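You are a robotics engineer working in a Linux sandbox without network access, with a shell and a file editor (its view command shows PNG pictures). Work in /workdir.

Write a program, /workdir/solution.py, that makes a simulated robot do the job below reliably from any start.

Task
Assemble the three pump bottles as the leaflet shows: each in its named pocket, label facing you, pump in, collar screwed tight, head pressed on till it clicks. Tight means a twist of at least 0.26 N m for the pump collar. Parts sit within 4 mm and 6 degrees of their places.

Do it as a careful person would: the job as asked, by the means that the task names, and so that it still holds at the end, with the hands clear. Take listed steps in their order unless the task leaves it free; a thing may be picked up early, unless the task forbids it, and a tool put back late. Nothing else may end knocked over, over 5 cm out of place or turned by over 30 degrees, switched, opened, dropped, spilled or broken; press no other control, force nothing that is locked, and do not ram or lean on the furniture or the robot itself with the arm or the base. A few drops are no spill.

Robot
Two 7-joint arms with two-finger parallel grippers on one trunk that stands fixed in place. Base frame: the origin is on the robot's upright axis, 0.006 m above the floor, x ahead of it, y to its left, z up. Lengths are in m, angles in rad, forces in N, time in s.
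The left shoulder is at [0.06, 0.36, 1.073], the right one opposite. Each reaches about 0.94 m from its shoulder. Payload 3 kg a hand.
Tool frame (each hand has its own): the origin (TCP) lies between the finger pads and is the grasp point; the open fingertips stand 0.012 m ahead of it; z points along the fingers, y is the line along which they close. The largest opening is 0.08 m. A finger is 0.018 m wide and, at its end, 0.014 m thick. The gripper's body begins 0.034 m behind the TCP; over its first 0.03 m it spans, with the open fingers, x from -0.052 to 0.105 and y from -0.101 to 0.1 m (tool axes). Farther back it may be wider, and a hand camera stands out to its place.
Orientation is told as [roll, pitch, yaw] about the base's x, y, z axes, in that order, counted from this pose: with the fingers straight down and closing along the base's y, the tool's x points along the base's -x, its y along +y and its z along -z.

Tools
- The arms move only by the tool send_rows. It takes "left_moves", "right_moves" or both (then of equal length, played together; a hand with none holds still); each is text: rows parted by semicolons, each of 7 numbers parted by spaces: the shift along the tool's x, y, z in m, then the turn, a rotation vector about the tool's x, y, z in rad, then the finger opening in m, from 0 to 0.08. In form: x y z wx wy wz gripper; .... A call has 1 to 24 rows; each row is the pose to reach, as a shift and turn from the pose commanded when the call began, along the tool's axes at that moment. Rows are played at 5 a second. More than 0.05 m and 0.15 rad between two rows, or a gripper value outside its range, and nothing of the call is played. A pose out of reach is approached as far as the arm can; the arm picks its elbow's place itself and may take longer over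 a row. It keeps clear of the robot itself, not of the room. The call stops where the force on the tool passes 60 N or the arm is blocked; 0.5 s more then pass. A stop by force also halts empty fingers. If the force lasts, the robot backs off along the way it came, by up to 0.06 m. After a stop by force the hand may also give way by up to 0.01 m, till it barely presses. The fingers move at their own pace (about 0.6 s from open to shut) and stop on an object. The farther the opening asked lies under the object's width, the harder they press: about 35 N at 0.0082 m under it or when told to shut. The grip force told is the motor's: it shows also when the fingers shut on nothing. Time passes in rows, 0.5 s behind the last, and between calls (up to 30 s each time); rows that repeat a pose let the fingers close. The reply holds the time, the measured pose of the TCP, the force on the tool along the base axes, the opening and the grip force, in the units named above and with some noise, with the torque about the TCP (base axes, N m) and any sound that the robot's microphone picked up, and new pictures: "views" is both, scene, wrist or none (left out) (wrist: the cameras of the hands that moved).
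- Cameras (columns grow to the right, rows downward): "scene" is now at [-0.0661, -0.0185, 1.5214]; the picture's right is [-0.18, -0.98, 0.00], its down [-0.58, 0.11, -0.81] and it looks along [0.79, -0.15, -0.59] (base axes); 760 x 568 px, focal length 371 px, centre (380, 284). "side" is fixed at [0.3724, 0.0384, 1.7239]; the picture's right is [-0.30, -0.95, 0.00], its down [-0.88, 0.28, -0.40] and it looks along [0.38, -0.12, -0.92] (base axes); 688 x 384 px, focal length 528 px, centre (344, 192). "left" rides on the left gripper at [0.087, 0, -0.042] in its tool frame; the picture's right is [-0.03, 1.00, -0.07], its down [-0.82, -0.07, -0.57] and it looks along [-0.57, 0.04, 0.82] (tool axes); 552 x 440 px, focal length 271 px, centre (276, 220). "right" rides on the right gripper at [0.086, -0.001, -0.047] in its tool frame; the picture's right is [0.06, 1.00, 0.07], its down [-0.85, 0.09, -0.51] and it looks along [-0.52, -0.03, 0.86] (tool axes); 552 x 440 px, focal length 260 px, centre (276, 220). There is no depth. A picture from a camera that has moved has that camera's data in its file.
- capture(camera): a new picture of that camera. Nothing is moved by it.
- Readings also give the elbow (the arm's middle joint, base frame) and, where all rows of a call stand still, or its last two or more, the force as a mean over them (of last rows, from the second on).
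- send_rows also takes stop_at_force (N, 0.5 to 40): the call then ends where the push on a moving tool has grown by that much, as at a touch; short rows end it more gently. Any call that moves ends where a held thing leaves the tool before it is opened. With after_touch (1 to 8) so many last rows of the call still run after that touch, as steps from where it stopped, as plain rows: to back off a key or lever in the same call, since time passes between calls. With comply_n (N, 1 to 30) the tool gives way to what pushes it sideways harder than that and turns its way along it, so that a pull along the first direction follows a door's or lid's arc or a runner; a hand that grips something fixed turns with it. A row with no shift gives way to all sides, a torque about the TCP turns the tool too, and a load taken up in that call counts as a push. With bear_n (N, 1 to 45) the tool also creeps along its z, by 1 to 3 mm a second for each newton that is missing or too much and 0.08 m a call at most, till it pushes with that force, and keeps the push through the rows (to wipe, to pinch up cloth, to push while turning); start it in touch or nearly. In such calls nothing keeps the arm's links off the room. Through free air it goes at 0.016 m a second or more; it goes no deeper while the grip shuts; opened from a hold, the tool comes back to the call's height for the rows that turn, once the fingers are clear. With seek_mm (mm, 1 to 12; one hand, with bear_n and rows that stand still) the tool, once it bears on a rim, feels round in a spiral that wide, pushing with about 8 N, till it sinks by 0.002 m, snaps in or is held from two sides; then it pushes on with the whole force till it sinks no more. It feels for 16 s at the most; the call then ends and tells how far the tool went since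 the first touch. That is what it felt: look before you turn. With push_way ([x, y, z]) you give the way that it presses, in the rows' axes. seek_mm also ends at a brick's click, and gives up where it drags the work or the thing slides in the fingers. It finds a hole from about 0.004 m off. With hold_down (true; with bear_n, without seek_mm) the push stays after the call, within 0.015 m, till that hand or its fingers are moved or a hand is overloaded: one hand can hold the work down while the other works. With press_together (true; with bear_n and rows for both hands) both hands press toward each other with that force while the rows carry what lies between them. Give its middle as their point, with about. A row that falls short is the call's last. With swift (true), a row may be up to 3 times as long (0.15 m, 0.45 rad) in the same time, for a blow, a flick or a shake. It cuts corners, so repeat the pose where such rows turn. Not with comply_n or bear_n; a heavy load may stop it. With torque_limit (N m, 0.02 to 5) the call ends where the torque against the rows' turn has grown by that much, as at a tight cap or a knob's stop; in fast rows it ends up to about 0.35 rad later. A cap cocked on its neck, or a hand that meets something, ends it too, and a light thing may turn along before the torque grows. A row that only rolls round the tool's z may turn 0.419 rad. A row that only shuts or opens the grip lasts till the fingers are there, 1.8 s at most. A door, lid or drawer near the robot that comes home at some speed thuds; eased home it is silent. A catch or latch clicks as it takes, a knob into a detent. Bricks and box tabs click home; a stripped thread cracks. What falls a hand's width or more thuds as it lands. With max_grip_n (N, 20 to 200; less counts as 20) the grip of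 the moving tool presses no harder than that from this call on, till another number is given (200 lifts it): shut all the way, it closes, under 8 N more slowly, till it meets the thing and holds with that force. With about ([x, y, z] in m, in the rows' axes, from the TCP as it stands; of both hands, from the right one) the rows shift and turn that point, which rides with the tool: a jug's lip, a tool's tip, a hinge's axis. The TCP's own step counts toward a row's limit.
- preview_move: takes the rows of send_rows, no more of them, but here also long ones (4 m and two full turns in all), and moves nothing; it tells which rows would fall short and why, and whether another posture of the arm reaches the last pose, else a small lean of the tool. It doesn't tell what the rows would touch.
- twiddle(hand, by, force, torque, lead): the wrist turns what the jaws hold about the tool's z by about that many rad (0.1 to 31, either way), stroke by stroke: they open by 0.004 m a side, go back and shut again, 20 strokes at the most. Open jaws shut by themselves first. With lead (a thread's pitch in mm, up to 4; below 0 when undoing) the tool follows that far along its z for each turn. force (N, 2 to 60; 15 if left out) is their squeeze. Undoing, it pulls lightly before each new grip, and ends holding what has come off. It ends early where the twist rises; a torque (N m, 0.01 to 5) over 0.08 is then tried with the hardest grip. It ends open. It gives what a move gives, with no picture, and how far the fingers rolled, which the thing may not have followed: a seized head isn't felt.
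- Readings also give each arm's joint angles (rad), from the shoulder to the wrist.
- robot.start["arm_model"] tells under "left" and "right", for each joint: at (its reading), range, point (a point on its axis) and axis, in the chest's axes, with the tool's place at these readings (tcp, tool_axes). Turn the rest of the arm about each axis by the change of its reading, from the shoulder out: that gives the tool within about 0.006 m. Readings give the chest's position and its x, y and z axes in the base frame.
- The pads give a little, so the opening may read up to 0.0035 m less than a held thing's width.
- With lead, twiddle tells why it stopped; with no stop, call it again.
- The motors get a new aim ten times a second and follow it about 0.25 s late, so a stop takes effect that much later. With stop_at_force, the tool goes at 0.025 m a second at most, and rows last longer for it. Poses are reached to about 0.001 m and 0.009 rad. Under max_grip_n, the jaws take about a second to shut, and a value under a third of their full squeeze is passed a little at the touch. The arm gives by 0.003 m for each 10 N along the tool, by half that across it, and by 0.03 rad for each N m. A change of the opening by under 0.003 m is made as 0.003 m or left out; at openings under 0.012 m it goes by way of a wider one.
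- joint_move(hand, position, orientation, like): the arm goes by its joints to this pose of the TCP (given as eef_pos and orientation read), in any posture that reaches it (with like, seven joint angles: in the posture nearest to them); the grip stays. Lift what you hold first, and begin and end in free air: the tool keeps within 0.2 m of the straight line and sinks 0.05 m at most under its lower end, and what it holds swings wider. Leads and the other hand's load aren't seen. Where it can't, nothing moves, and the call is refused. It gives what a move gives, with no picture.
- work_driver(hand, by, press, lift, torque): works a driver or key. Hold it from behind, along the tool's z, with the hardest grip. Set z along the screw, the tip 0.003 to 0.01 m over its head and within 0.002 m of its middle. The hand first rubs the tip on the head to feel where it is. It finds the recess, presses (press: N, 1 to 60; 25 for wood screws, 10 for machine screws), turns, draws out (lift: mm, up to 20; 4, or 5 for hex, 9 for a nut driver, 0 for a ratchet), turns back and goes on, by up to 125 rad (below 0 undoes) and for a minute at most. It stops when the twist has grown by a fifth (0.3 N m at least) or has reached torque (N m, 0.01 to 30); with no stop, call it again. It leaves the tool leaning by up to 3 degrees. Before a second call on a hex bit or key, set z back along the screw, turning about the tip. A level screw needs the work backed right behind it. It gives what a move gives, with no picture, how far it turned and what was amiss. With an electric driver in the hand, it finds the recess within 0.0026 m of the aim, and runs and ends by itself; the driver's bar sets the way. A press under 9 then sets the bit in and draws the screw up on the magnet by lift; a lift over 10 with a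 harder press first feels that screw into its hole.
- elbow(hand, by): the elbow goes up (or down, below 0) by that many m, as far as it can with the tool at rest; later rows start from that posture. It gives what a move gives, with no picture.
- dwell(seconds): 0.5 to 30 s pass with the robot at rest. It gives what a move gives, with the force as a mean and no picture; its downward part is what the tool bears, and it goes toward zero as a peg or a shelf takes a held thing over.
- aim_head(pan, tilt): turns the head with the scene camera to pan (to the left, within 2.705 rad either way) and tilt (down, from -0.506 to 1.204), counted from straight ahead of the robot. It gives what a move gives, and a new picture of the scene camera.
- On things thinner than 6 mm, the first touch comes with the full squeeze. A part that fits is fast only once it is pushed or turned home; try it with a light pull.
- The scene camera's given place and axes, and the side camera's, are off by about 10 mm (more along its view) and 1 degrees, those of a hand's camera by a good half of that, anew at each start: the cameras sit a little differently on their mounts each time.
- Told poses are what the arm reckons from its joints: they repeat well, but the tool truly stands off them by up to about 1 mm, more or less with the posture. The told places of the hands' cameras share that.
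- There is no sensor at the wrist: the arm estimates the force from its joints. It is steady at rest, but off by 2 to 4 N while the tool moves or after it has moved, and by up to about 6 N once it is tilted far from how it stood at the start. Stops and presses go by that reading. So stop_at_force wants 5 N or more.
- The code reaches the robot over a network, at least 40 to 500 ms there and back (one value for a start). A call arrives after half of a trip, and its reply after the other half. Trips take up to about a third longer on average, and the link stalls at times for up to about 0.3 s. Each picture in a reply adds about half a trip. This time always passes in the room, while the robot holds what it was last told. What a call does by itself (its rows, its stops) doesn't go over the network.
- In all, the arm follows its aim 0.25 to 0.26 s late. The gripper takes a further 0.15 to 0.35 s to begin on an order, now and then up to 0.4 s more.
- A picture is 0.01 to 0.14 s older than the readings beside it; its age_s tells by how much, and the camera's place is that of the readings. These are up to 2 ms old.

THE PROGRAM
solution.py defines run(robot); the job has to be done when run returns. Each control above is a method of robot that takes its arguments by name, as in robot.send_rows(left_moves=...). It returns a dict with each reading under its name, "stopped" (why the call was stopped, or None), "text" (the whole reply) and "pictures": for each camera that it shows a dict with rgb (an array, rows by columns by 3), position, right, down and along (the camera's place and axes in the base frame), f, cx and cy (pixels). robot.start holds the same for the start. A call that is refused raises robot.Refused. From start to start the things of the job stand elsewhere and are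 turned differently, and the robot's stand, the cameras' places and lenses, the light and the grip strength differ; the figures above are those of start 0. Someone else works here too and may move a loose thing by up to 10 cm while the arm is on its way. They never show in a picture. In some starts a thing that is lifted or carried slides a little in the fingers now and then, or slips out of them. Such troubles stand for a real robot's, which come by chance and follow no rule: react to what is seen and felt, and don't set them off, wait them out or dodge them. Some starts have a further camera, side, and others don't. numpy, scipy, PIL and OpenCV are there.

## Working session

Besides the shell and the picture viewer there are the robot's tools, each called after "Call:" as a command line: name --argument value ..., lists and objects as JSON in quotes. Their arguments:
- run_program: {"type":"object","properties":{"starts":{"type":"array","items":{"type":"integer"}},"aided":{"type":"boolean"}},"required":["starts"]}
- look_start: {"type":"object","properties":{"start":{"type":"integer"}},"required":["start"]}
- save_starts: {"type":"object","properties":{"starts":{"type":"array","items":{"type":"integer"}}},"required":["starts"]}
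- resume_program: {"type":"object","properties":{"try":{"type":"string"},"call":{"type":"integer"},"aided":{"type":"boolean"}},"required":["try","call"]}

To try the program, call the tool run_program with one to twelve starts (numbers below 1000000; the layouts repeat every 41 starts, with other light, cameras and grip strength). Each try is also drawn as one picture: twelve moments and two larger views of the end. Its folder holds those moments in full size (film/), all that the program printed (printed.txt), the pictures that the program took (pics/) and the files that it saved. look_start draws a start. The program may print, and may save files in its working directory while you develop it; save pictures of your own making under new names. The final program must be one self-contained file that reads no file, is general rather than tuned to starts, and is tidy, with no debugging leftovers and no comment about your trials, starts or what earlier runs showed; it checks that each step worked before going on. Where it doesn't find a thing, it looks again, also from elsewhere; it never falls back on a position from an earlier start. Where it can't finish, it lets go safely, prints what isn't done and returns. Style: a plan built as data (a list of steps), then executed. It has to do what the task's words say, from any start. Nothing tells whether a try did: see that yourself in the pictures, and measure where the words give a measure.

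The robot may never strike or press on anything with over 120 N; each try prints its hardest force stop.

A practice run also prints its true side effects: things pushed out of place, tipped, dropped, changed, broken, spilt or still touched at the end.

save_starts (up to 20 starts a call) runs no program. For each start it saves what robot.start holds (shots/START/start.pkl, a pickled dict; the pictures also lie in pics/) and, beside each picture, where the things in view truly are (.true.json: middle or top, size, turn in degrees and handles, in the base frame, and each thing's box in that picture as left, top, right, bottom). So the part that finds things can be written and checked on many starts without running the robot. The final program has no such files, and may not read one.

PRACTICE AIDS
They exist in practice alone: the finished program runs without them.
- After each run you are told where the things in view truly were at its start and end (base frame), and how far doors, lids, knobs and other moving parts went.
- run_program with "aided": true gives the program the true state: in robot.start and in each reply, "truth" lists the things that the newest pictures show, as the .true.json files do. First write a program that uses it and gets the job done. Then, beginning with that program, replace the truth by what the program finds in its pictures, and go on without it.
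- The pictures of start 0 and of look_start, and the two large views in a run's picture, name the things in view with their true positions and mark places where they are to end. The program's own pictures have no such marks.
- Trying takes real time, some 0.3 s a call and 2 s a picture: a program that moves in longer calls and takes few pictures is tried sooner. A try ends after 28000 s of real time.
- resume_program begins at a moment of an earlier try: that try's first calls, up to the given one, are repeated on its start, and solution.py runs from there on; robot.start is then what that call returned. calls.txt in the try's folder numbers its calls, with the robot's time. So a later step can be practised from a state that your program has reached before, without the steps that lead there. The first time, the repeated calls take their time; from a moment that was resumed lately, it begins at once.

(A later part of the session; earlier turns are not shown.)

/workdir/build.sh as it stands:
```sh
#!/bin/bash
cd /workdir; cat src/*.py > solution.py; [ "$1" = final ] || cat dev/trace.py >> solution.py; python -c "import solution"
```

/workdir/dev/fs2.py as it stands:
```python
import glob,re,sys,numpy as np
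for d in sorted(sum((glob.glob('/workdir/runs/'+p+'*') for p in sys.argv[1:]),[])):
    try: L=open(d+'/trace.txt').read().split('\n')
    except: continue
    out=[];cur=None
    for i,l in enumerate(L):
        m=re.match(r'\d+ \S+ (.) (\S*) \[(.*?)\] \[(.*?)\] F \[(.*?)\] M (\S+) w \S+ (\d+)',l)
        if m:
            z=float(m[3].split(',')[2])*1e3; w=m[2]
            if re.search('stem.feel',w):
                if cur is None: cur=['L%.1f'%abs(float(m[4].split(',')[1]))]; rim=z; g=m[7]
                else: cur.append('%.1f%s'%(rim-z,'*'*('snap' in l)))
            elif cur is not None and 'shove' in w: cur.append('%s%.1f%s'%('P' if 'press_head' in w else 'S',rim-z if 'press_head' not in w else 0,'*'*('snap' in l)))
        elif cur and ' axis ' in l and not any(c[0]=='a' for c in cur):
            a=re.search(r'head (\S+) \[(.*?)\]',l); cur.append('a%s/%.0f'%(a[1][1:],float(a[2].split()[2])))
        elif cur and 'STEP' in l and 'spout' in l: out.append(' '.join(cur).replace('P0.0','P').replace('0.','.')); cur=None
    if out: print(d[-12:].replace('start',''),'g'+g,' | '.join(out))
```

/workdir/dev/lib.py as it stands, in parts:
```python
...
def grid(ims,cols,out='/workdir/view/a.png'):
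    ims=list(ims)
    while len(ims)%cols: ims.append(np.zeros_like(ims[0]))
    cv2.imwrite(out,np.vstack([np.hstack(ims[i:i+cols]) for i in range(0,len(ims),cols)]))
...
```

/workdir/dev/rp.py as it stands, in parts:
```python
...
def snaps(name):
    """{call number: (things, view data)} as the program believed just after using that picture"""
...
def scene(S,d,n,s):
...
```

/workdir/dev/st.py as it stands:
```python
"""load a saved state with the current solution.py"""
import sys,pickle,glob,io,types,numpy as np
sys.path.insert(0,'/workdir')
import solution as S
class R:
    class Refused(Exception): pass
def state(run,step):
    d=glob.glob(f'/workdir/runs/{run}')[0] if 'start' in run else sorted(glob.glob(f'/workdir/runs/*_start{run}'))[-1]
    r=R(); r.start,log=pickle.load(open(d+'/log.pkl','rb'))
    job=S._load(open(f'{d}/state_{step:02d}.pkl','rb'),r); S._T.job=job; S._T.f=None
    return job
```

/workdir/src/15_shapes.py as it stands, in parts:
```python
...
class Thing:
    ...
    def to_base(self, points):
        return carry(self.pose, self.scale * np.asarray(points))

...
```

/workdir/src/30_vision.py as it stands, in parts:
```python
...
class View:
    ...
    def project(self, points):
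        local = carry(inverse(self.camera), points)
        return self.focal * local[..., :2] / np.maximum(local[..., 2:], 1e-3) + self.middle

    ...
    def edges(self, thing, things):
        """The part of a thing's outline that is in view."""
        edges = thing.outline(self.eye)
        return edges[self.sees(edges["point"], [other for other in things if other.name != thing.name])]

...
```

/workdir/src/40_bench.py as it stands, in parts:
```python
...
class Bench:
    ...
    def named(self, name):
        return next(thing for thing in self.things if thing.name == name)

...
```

Call:
resume_program --try "039_start215" --call 433

```text
start 215: the program ran to its end; ended at 1061 s after 167 calls; force stops 0; side effects: none; picture: runs/041_start215/film.png
truly, at the start (base frame, m): stone bottle holder middle [0.665, 0.071, 0.76], turned -88.0 degrees; brown shampoo bottle middle [0.725, 0.337, 0.802], turned 135.0 degrees; pump with dip tube middle [0.81, -0.182, 0.821], turned 155.0 degrees; green conditioner bottle middle [0.67, 0.518, 0.802], turned -103.0 degrees; pump with dip tube middle [0.821, -0.251, 0.821], turned -150.0 degrees; blue body wash bottle middle [0.757, 0.434, 0.802], turned -44.0 degrees; pump with dip tube middle [0.833, -0.319, 0.821], turned 88.0 degrees; pump collar middle [0.733, -0.19, 0.756], turned 31.0 degrees; pump head middle [0.687, -0.2, 0.758], turned 142.0 degrees; pump collar middle [0.751, -0.243, 0.756], turned -25.0 degrees; pump head middle [0.701, -0.28, 0.758], turned -172.0 degrees; pump collar middle [0.765, -0.346, 0.756], turned 0.0 degrees; pump head middle [0.693, -0.338, 0.758], turned -63.0 degrees; pump tray middle [0.762, -0.261, 0.799], turned -80.0 degrees
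truly, at the end (base frame, m): stone bottle holder middle [0.662, 0.02, 0.76], turned -90.0 degrees; brown shampoo bottle middle [0.662, 0.098, 0.806], turned -90.0 degrees; pump with dip tube middle [0.662, 0.019, 0.827], turned 157.0 degrees; green conditioner bottle middle [0.663, 0.02, 0.806], turned -91.0 degrees; pump with dip tube middle [0.662, 0.098, 0.827], turned -132.0 degrees; blue body wash bottle middle [0.662, -0.058, 0.806], turned -91.0 degrees; pump with dip tube middle [0.662, -0.059, 0.827], turned 120.0 degrees; pump collar middle [0.662, 0.098, 0.857], turned 62.0 degrees; pump head middle [0.687, -0.2, 0.758], turned 142.0 degrees; pump collar middle [0.663, 0.02, 0.857], turned -19.0 degrees; pump head middle [0.699, -0.275, 0.756], turned -171.0 degrees; pump collar middle [0.662, -0.058, 0.857], turned -63.0 degrees; pump head middle [0.747, -0.068, 0.751], turned -6.0 degrees; pump tray middle [0.762, -0.261, 0.799], turned -80.0 degrees
Trying to put the left head on: the first head does not click onto the stem and is taken anew.
Trying to put the left head on: the first head does not sit in its place.
Trying to put the left head on: the first head does not click onto the stem and is taken anew.
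Trying to put the left head on: the first head does not sit in its place.
Trying to put the left head on: no hand can bring the first head to its place.
clock 1060.5 calls 167 cpu 181
```

```bash
cd /workdir && python dev/fs2.py 041; grep -v "touch\.\|travel\|PIC\|spot holder" runs/041_start215/trace.txt | sed -E 's/,//g; s/  +/ /g;s/(\[| |-)0\./\1./g' | cut -c1-140
```

```text
== STEP 14 put the left head on after call 0
 plan first head right cost .7 lean .0 at [. . .0177] way [. . 1.] .8s
 plan second head right cost 1.8 lean .1 at [. . .0177] way [-.3 .4 .9] 2.7s
 plan third head right cost 1.8 lean .0 at [. . .0177] way [. . 1.] 2.0s
 plan first head right cost .7 lean .0 at [. . .0177] way [. . 1.] .8s
 spot first head True .74 moved [-. -. .] -.0 no truth .1s
3 709.4 r bring.take.move [.7049 -.3312 .8363] [-.002 -.004 .724] F [-1.2 .1 .0] M -.03 w .0327 0
4 713.1 r take.reach.feel [.7048 -.3314 .766] [-.002 -.004 .724] F [2.3 .8 -1.0] M -.02 w .0327 0
5 714.4 r bring.take.grip [.7046 -.3315 .7659] [-.002 -.004 .724] F [2.3 .8 -.9] M -.03 w .0221 37
6 716.3 r bring.take.move [.7037 -.3315 .8359] [.004 .004 .724] F [1.9 .3 -1.2] M -.03 w .0221 36
 inhand first head .48 [-. -.1 -.3] [. . .] no truth .3s
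 spot brown bottle True .74 moved [.1 . . ] .0 no truth .0s
9 722.5 r present.settle.move [.6635 .0983 .9201] [-.003 -.004 .246] F [.8 .3 -1.9] M .02 w .0221 36
56 799.2 r push_onto_stem.shove.feel [.6551 .096 .879] [-.003 -.008 .25] F [-8.0 -7.1 26.1] M .08 w .0073 36
!! Trying to put the left head on: the first head does not click onto the stem and is taken anew.
57 802.9 r back_off.feel [.655 .0959 .9336] [-.005 -.002 .25] F [1.1 -.1 -1.4] M -.11 w .0073 36
59 809.3 r deliver.put.feel [.7033 -.3316 .7659] [-.007 -.007 .75] F [-.3 .1 -.6] M .13 w .0073 36 TOUCH
60 810.5 r put.let_go.release [.7032 -.3316 .7659] [-.007 -.007 .75] F [-.1 .2 -.7] M .13 w .0335 0
61 811.6 r put.let_go.move [.7034 -.3317 .7836] [-.007 -.007 .75] F [1.2 -.2 -1.0] M -.03 w .0335 0
 spot first head False .20 moved [. . .] .0 no truth .1s
63 813.5 r put.let_go.feel [.7031 -.3311 .7661] [-.007 -.007 .75] F [1.9 .0 -1.2] M .13 w .0335 0
64 814.6 r put.let_go.feel [.6978 -.3368 .7654] [-.007 -.007 .75] F [.6 -.1 -1.8] M .07 w .0335 0
65 815.7 r put.let_go.move [.7037 -.331 .7842] [-.007 -.007 .75] F [2.0 .8 -1.9] M -.18 w .0335 0
 spot first head False .23 moved [. . .] .0 no truth .1s
67 817.6 r put.let_go.feel [.7032 -.3312 .7656] [-.007 -.007 .75] F [-.3 .4 -.9] M .06 w .0335 0
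68 818.7 r put.let_go.feel [.7087 -.3264 .7657] [-.007 -.007 .75] F [.6 .3 -1.4] M -.02 w .0335 0
69 819.8 r put.let_go.move [.7031 -.3315 .7839] [-.007 -.007 .75] F [.1 -.1 -2.8] M .05 w .0335 0
 spot first head False .14 moved [. . .] .0 no truth .1s
!! Trying to put the left head on: the first head does not sit in its place.
71 823.9 r back_off.feel [.7036 -.3322 .8537] [-.007 -.007 .75] F [1.1 1.1 -1.2] M -.13 w .0335 0
 spot first head True .78 moved [22.5 23.4 -. ] 15.8 no truth 6.3s
 plan first head None .2s
 plan first head None 1.7s
 plan first head None 1.6s
 plan first head None 1.4s
 plan first head None 1.6s
 plan first head None 1.5s
 plan first head None 1.8s
 plan first head right cost 4.2 lean .2 at [ . -.027 .0177] way [. . 1.] 1.6s
 plan first head left cost .1 lean .0 at [. . .0177] way [. . 1.] .1s
 plan first head None 1.6s
 plan first head None 1.7s
 plan first head None 1.6s
 plan first head right cost 3.0 lean .2 at [ . -.0121 .0177] way [-.4 .4 .9] 1.9s
 plan first head right cost 3.3 lean .3 at [. . .0177] way [. . 1.] .6s
 plan first head right cost 6.9 lean .2 at [. . .0177] way [. . 1.] 1.6s
 plan first head None .1s
 plan first head None 1.4s
 plan first head None 1.4s
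 plan first head None 1.4s
 plan first head right cost 2.0 lean .1 at [ . -.0121 .0177] way [. . 1.] 1.7s
 plan first head None .3s
 plan first head right cost 4.3 lean .4 at [ . -.0121 .0177] way [-.3 .4 .9] 1.5s
 plan first head left cost .6 lean .0 at [. . .0177] way [. . 1.] .6s
 plan first head None 1.5s
 plan first head right cost 3.4 lean .3 at [ . -.0121 .0177] way [. . 1.] 1.6s
 plan first head right cost 2.9 lean .4 at [. . .0177] way [. . 1.] .1s
 plan first head None 1.5s
 plan first head right cost 3.0 lean .0 at [ . -.0121 .0177] way [. . 1.] 1.6s
 plan first head None .6s
 plan first head None 1.6s
 plan first head None 1.6s
 plan first head None 1.6s
 plan first head None 1.6s
 plan first head right cost 2.6 lean .0 at [ . -.0121 .0177] way [. . 1.] 1.7s
 plan first head None .4s
 plan first head None 1.6s
 plan first head None 1.7s
 plan first head None 1.6s
 plan first head None 1.6s
 plan first head None 1.8s
 plan first head None 1.6s
 plan first head None 1.5s
 plan first head None 1.6s
 plan first head None 1.7s
 plan first head right cost 3.5 lean .2 at [ . -.027 .0177] way [. . 1.] 1.6s
 plan first head left cost .7 lean .1 at [. . .0177] way [. . 1.] 1.7s
 plan first head right cost 3.0 lean .2 at [ . -.0121 .0177] way [-.4 .4 .9] 1.9s
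 spot first head True .86 moved [-.8 .2 . ] .8 no truth .1s
79 867.8 r bring.take.move [.6905 -.291 .8258] [-.002 .199 2.362] F [.5 .3 .7] M -.07 w .0556 0
80 871.5 r take.reach.feel [.7161 -.3174 .7665] [-.002 .199 2.362] F [-.3 .4 -.9] M .04 w .0556 0
81 873.3 r bring.take.grip [.7159 -.3174 .7664] [-.002 .199 2.362] F [.1 .3 -.9] M .04 w .0459 36
82 875.2 r bring.take.move [.6907 -.2912 .8256] [-.002 .199 2.362] F [.1 .5 -1.4] M -.06 w .0459 36
84 880.2 r deliver.put.feel [.7615 -.0721 .7616] [-.004 .199 -3.117] F [-.6 -.5 -.5] M .19 w .0459 35 TOUCH
85 881.5 r put.let_go.release [.7606 -.0722 .7615] [-.004 .199 -3.117] F [-.3 -1.0 -.9] M .21 w .0718 0
86 882.7 r put.let_go.move [.7609 -.0724 .7801] [-.004 .199 -3.117] F [2.9 -.1 .7] M .04 w .0718 0
 spot first head True .71 moved [-.8 -.4 . ] 1.6 no truth .1s
88 884.6 r put.let_go.move [.7617 -.0724 .832] [-.004 .199 -3.117] F [-.9 1.4 -.3] M -.03 w .0718 0
 plan first head right cost 3.2 lean .3 at [. . .0177] way [. . 1.] .7s
 spot first head True .80 moved [2.9 .5 . ] -3.0 no truth .1s
92 895.5 r bring.take.move [.7615 -.0601 .8311] [-.003 .298 -1.065] F [.7 1.0 -.3] M .06 w .0319 0
93 899.0 r take.reach.feel [.7618 -.0596 .7615] [-.004 .298 -1.063] F [1.6 -.8 -1.1] M .02 w .0319 0
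94 900.6 r bring.take.grip [.762 -.0599 .7614] [-.002 .298 -1.063] F [1.9 -.7 -2.0] M -.01 w .0219 36
95 902.5 r bring.take.move [.7619 -.0603 .8307] [-.002 .298 -1.072] F [.9 -.5 -.9] M -.01 w .0219 36
 inhand first head .26 [-. . .] [-. . -.] no truth .3s
 spot brown bottle True .73 moved [-.2 -.1 . ] .0 no truth .0s
99 914.4 r present.settle.move [.6624 .0971 .9205] [-.005 .297 -2.632] F [.2 .6 -.8] M .21 w .0219 36
146 988.3 r push_onto_stem.shove.feel [.6537 .1 .8963] [-.004 .305 -2.632] F [-.2 .6 2.4] M -.02 w .0227 36 TOUCH
!! Trying to put the left head on: the first head does not click onto the stem and is taken anew.
147 991.8 r back_off.feel [.6546 .1002 .9653] [-.007 .299 -2.634] F [1.6 .6 -1.4] M -.08 w .0224 37
150 1004.6 r deliver.put.feel [.7587 -.0606 .7668] [-.007 .3 -1.007] F [1.3 .0 -.2] M -.1 w .0224 36 TOUCH
151 1005.9 r put.let_go.release [.7587 -.0606 .7668] [-.007 .3 -1.007] F [1.0 .2 -.2] M -.12 w .0483 0
152 1007.0 r put.let_go.move [.7586 -.0606 .785] [-.007 .298 -1.007] F [1.7 -.2 -1.3] M -.1 w .0483 0
 spot first head False .09 moved [. . .] .0 no truth .1s
154 1009.0 r put.let_go.feel [.7588 -.0603 .7666] [-.007 .3 -1.007] F [1.5 .1 .0] M .18 w .0483 0
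155 1010.1 r put.let_go.feel [.7548 -.054 .7695] [-.007 .3 -1.007] F [1.4 -1.4 .2] M .04 w .0483 0
156 1011.1 r put.let_go.move [.7581 -.0607 .7845] [-.007 .3 -1.007] F [1.6 .6 -.6] M -.02 w .0483 0
 spot first head False .07 moved [. . .] .0 no truth .1s
158 1013.0 r put.let_go.feel [.7587 -.0606 .7674] [-.007 .3 -1.007] F [2.4 .0 -1.4] M .06 w .0483 0
159 1014.1 r put.let_go.feel [.7629 -.0666 .7643] [-.007 .3 -1.007] F [1.5 .9 .0] M .08 w .0483 0
160 1015.4 r put.let_go.move [.7587 -.0611 .7846] [-.007 .298 -1.007] F [1.8 .6 -1.6] M -.11 w .0483 0
 spot first head False .06 moved [. . .] .0 no truth .1s
!! Trying to put the left head on: the first head does not sit in its place.
162 1019.5 r back_off.feel [.7592 -.0607 .8544] [-.007 .3 -1.007] F [1.1 .9 -1.0] M -.13 w .0483 0
 spot first head False .64 moved [. . .] .0 no truth 13.3s
 spot first head True .68 moved [-21.1 6. -3.6] 24.3 no truth 25.3s
 plan first head None .5s
 plan first head None .8s
 plan first head None .8s
 plan first head None .7s
 plan first head None .7s
 plan first head None .7s
 plan first head None .7s
 plan first head None .7s
 plan first head None .7s
 plan first head None .7s
 plan first head None .7s
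 plan first head None .7s
 plan first head None .8s
 plan first head None .8s
 plan first head None .8s
 plan first head None .8s
 plan first head None .8s
 plan first head None .8s
 plan first head None .7s
 plan first head None .7s
 plan first head None .7s
 plan first head None .7s
 plan first head None .7s
 plan first head None .7s
 plan first head None .7s
 plan first head None .8s
 plan first head None .7s
 plan first head None .7s
 plan first head None .7s
 plan first head None .8s
 plan first head None .8s
 plan first head None .7s
 plan first head None .7s
 plan first head None .7s
 plan first head None .7s
 plan first head None .7s
 plan first head None .7s
 plan first head None .7s
 plan first head None .7s
 plan first head None .8s
 plan first head None .7s
 plan first head None .7s
 plan first head None .7s
 plan first head None .7s
 plan first head None .7s
 plan first head None .7s
 plan first head None .7s
 plan first head None .7s
 plan first head None .7s
 plan first head None .7s
 plan first head None .7s
 plan first head None .7s
 plan first head None .7s
 plan first head None .7s
 plan first head None .7s
 plan first head None .7s
 plan first head None .7s
 plan first head None .7s
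 plan first head None .7s
 plan first head None .7s
 plan first head None .7s
 plan first head None .7s
 plan first head None .7s
 plan first head None .7s
 plan first head None .7s
 plan first head None .7s
 plan first head None .8s
 plan first head None .8s
 plan first head None .7s
 plan first head None .7s
 plan first head None .7s
 plan first head None .8s
 plan first head None .8s
 plan first head None .8s
 plan first head None .8s
 plan first head None .7s
 plan first head None .7s
 plan first head None .8s
 plan first head None .8s
 plan first head None .8s
 plan first head None .8s
!! Trying to put the left head on: no hand can bring the first head to its place.
167 1060.5 r back_off.feel [.6771 -.0549 1.0894] [.002 .091 -.204] F [.8 1.6 -1.9] M -.2 w .0799 0
!! clock 1060.5 calls 167 cpu 181
```

```bash
cd /workdir && ./build.sh && cat dev/pic.py dev/rp.py dev/at.py | head -90; grep -h "inhand.*head" runs/03[1-9]*/trace.txt | awk '{print $4,$5,$6,$7,$8,$9,$10,$11,$12}' | tr -d '[]' | awk '{ if ($2>1||$2<-1||$3>1||$3<-1||$4>1.5||$4<-1.5||$5!=0||$6!=0||$7!=0) print}' | cut -c1-60
```

```text
"""pic.py [crop x0,y0,x1,y1,zoom] start:call,call ... -> view/a.png (rotated 180)"""
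import sys,glob,os,pickle,cv2,numpy as np
from lib import grid
args=sys.argv[1:]; crop=None
if ':' not in args[0]: crop=[float(x) for x in args.pop(0).split(',')]
ims=[]
for a in args:
    name,ns=a.split(':'); d=glob.glob(f'/workdir/runs/{name}')[0] if 'start' in name else sorted(glob.glob(f'/workdir/runs/*_start{name}'))[-1]
    calls=[int(l.split()[0]) for l in open(d+'/trace.txt') if ' PIC ' in l]
    files=sorted((f for f in glob.glob(d+'/pics/*.png') if '/000_' not in f),key=lambda f:int(os.path.basename(f).split('_')[0]))
    for n in map(int,ns.split(',')):
        i=next(i for i,c in enumerate(calls) if c>=n); im=cv2.imread(files[i])[::-1,::-1]
        if crop: x0,y0,x1,y1=map(int,crop[:4]); im=cv2.resize(im[y0:y1,x0:x1],None,fx=crop[4],fy=crop[4],interpolation=cv2.INTER_CUBIC)
        im=np.uint8(255*(im/255)**.65); cv2.putText(im,f'{name}:{calls[i]}',(4,14),0,.5,(0,255,255),1); ims.append(im)
grid(ims,min(len(ims),int(1400/ims[0].shape[1])))
"""replay a run offline with the run's own solution.py; snapshots at each picture"""
import sys,pickle,glob,types,copy,os,io,numpy as np,cv2
from lib import overlay,grid,load
class End(BaseException): pass
class Fake:
    class Refused(Exception): pass
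    def __init__(s,d,upto): 
        s.d=d; s.start,s.log=pickle.load(open(d+'/log.pkl','rb')); s.i=0; s.n=0; s.upto=upto; s.files=iter(sorted((f for f in glob.glob(d+'/pics/*.png') if '/000_' not in f),key=lambda f:int(os.path.basename(f).split('_')[0])))
    def __getattr__(s,name):
        if name.startswith('__'): raise AttributeError(name)
        def call(**k):
            if s.hook: s.hook(s.n)
            if s.n>=s.upto or s.i>=len(s.log): raise End()
            nm,r=s.log[s.i]; s.i+=1
            assert nm==name,(s.n,nm,name)
            if isinstance(r,str): raise s.Refused(r)
            s.n+=1
            for c,p in r['pictures'].items(): p['file']=next(s.files); p['rgb']=cv2.imread(p['file'])[...,::-1].copy()
            return r
        return call
def folder(n): return glob.glob(f'/workdir/runs/{n}')[0] if 'start' in n else sorted(glob.glob(f'/workdir/runs/*_start{n}'))[-1]
def snaps(name):
    """{call number: (things, view data)} as the program believed just after using that picture"""
    d=folder(name); fn=d+'/snaps.pkl'
    if os.path.exists(fn): return d,pickle.load(open(fn,'rb'))
    S=types.ModuleType('R'); sys.modules['R']=S; S._REPLAY=1
    exec(compile(open(d+'/solution.py').read(),d+'/solution.py','exec'),S.__dict__); S._T.f=io.StringIO(); S._print=lambda *a,**k:0
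    R=Fake(d,1e9); out={}; last={}
    init=S.View.__init__
    def vi(v,arm,p): init(v,arm,p); last[R.n]=(arm,p,arm.width)
    S.View.__init__=vi
    def hook(n):
        if n in last and n not in out:
            arm,p,w=last[n]; B=S._T.job.bench
            out[n]=dict(things=[(t.name,t.pose.copy(),t.scale,t.rests_on and t.rests_on.name,t.lost) for t in B.things],table=B.table,side=arm.side,pic={a:b for a,b in p.items() if a!='rgb'},width=w,told=arm.told_mount,err=arm.mount_error,balance=arm.balance,held=arm.held and arm.held.name,truth=S._T.truth,tool=arm.pose,room=B.room,backdrop=B.backdrop)
    R.hook=hook
    try: S.run(R)
    except End: pass
    except Exception as e: print('replay ended:',repr(e))
    hook(R.n); pickle.dump(out,open(fn,'wb')); return d,out
def scene(S,d,n,s):
    from lib import FakeArm
    a=FakeArm(S,s['side'],s['told']); a.mount_error=s['err']; a.balance=s['balance']; a.width=s['width']; a.pose=s['tool']
    rgb=cv2.imread(s['pic']['file'])[...,::-1].copy(); v=S.View(a,{**s['pic'],'rgb':rgb}); v.rgb=rgb
    B=S.Bench(); sh={'holder':S.HOLDER,'pump':S.PUMP,'collar':S.COLLAR,'head':S.HEAD,'tray':S.PUMP_TRAY}
    B.things=[S.Thing(nm,sh.get(nm.split()[-1]) or S.BOTTLES[nm.split()[0]],p.copy(),k,lost=l) for nm,p,k,r,l in s['things']]
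    for t,x in zip(B.things,s['things']): t.rests_on=x[3] and B.named(x[3])
    if B.things: B.holder=B.things[0]; B.scale=B.holder.scale
    B.tray=next((t for t in B.things if t.kind=='tray'),None); B.table=s['table']; B.room=s['room']; B.backdrop=s['backdrop']; a.held=s['held'] and B.named(s['held'])
    return B,v
if __name__=='__main__':
    S=load(); ims=[]
    for arg in sys.argv[1:]:
        name,ns=arg.split(':'); d,sn=snaps(name)
        for n in map(int,ns.split(',')):
            B,v=scene(S,d,n,sn[n]); im=v.rgb[...,::-1].copy()
            for t in B.things:
                if not t.lost: im[v.cells(v.project(v.edges(t,B.things)['point']))]=(255,0,255)
            cv2.putText(im,f'{name}:{n}',(4,430),0,.5,(0,255,255),1); ims.append(im)
    grid(ims,min(3,len(ims)))
"""at(run, call): replay a run with its own program up to a call; returns (module, job); also saves the state for the current program"""
import sys,types,io,pickle,os
from rp import Fake,End,folder
def at(name,call):
    d=folder(name); fn=f'{d}/state_{call+100}.pkl'
    if not os.path.exists(fn):
        S=types.ModuleType('R'); sys.modules['R']=S; S._REPLAY=1
        exec(compile(open(d+'/solution.py').read(),d+'/solution.py','exec'),S.__dict__); S._T.f=io.StringIO(); S._print=lambda *a,**k:0
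        R=Fake(d,call); R.hook=None
        try: S.run(R)
        except End: pass
        S._save(S._T.job,fn)
    import st
    J=st.state(os.path.basename(d),call+100)
    log=[r for n,r in pickle.load(open(d+'/log.pkl','rb'))[1] if not isinstance(r,str)][:call]
0.54  0. 1.1 -0.2 -0. -0. 0. no
0.59  0. -1.3 1.3 -0. 0. 0. no
0.59 -0. 0.4 0.9 -0. -1.7 -7.5 no truth
0.53  2.6 -0.9 -0.6 -0. 0. -0. no
0.59 -0.2 -0.3 -1.8 0.3 5.2 1.5 no truth
0.58  0. -0.9 0.   0. 0.
0.65  3.6 -0. -0.6  0. 0. -0.
0.57  0. 0.1 -0.   0. 0.
0.55 -0. 1.1 -0.3 -0. -0. -0. no truth
0.56 0.2 0.2 2.1 -0.4 -1.4 -9.7 no truth
0.59 0.1 0.2 0.3 -0.5 -7.7 -3.6 no truth
```

```bash
cd /workdir && grep -H -B1 "inhand.*head" runs/03[1-9]*/trace.txt | tr -d '[]' | awk '/PIC/{split($1,a,"-");p=a[1]":"a[2]} /inhand/{ if ($6>1||$6<-1||$9!=0||$10!=0||$11!=0) print p,$5,$6,$7,$8,$9,$10,$11}' | sed 's/runs.//; s/.trace.txt//'; cd dev; cat > ih.py <<'E'
import sys,cv2
from rp import snaps,scene
from st import S,np
from lib import grid
ims=[]
for arg in sys.argv[1:]:
    name,n=arg.split(':'); n=int(n); d,sn=snaps(name); B,v=scene(S,d,n,sn[n]); t=B.named(sn[n]['held'])
    c=v.project(t.to_base((0,-.01,.012))); x0,y0=int(c[0])-55,int(c[1])-55
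    im=cv2.resize(v.rgb[y0:y0+110,x0:x0+110,::-1],None,fx=4,fy=4,interpolation=cv2.INTER_CUBIC); im=np.uint8(255*(im/255)**.55); raw=im.copy()
    for p in v.project(v.edges(t,B.things)['point']): cv2.circle(im,tuple(np.int32((p-(x0,y0)+.5)*4)),1,(255,0,255),-1)
    ims.append(np.vstack([raw[::-1,::-1],im[::-1,::-1]]))
grid(ims,len(ims))
E
time python ih.py 038_start238:540
```

```text
034_start231:485 0.59 -0. 0.4 0.9 -0. -1.7 -7.5
034_start238:483 0.53 2.6 -0.9 -0.6 -0. 0. -0.
034_start238:550 0.59 -0.2 -0.3 -1.8 0.3 5.2 1.5
038_start238:540 0.65 3.6 -0. -0.6 0. 0. -0.
038_start243:511 0.56 0.2 0.2 2.1 -0.4 -1.4 -9.7
038_start243:539 0.59 0.1 0.2 0.3 -0.5 -7.7 -3.6
real	1m31.870s
user	1m31.738s
sys	0m0.219s
```

View /workdir/view/a.png

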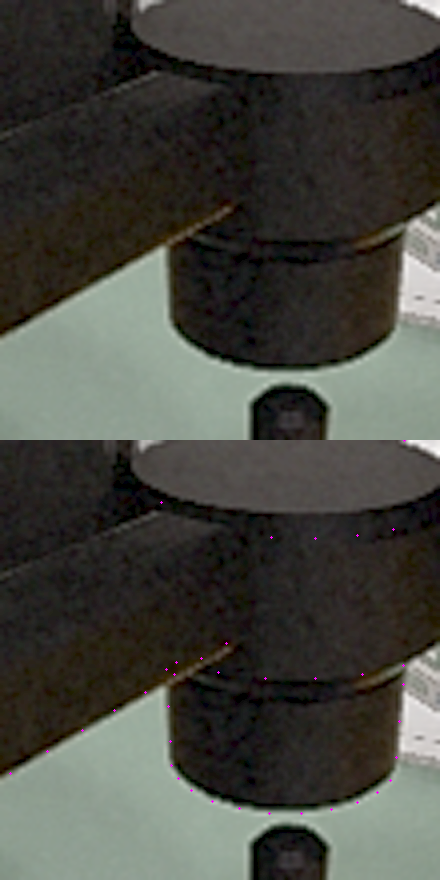

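```bash
cd /workdir && ./build.sh
```

```text
(no output)
```

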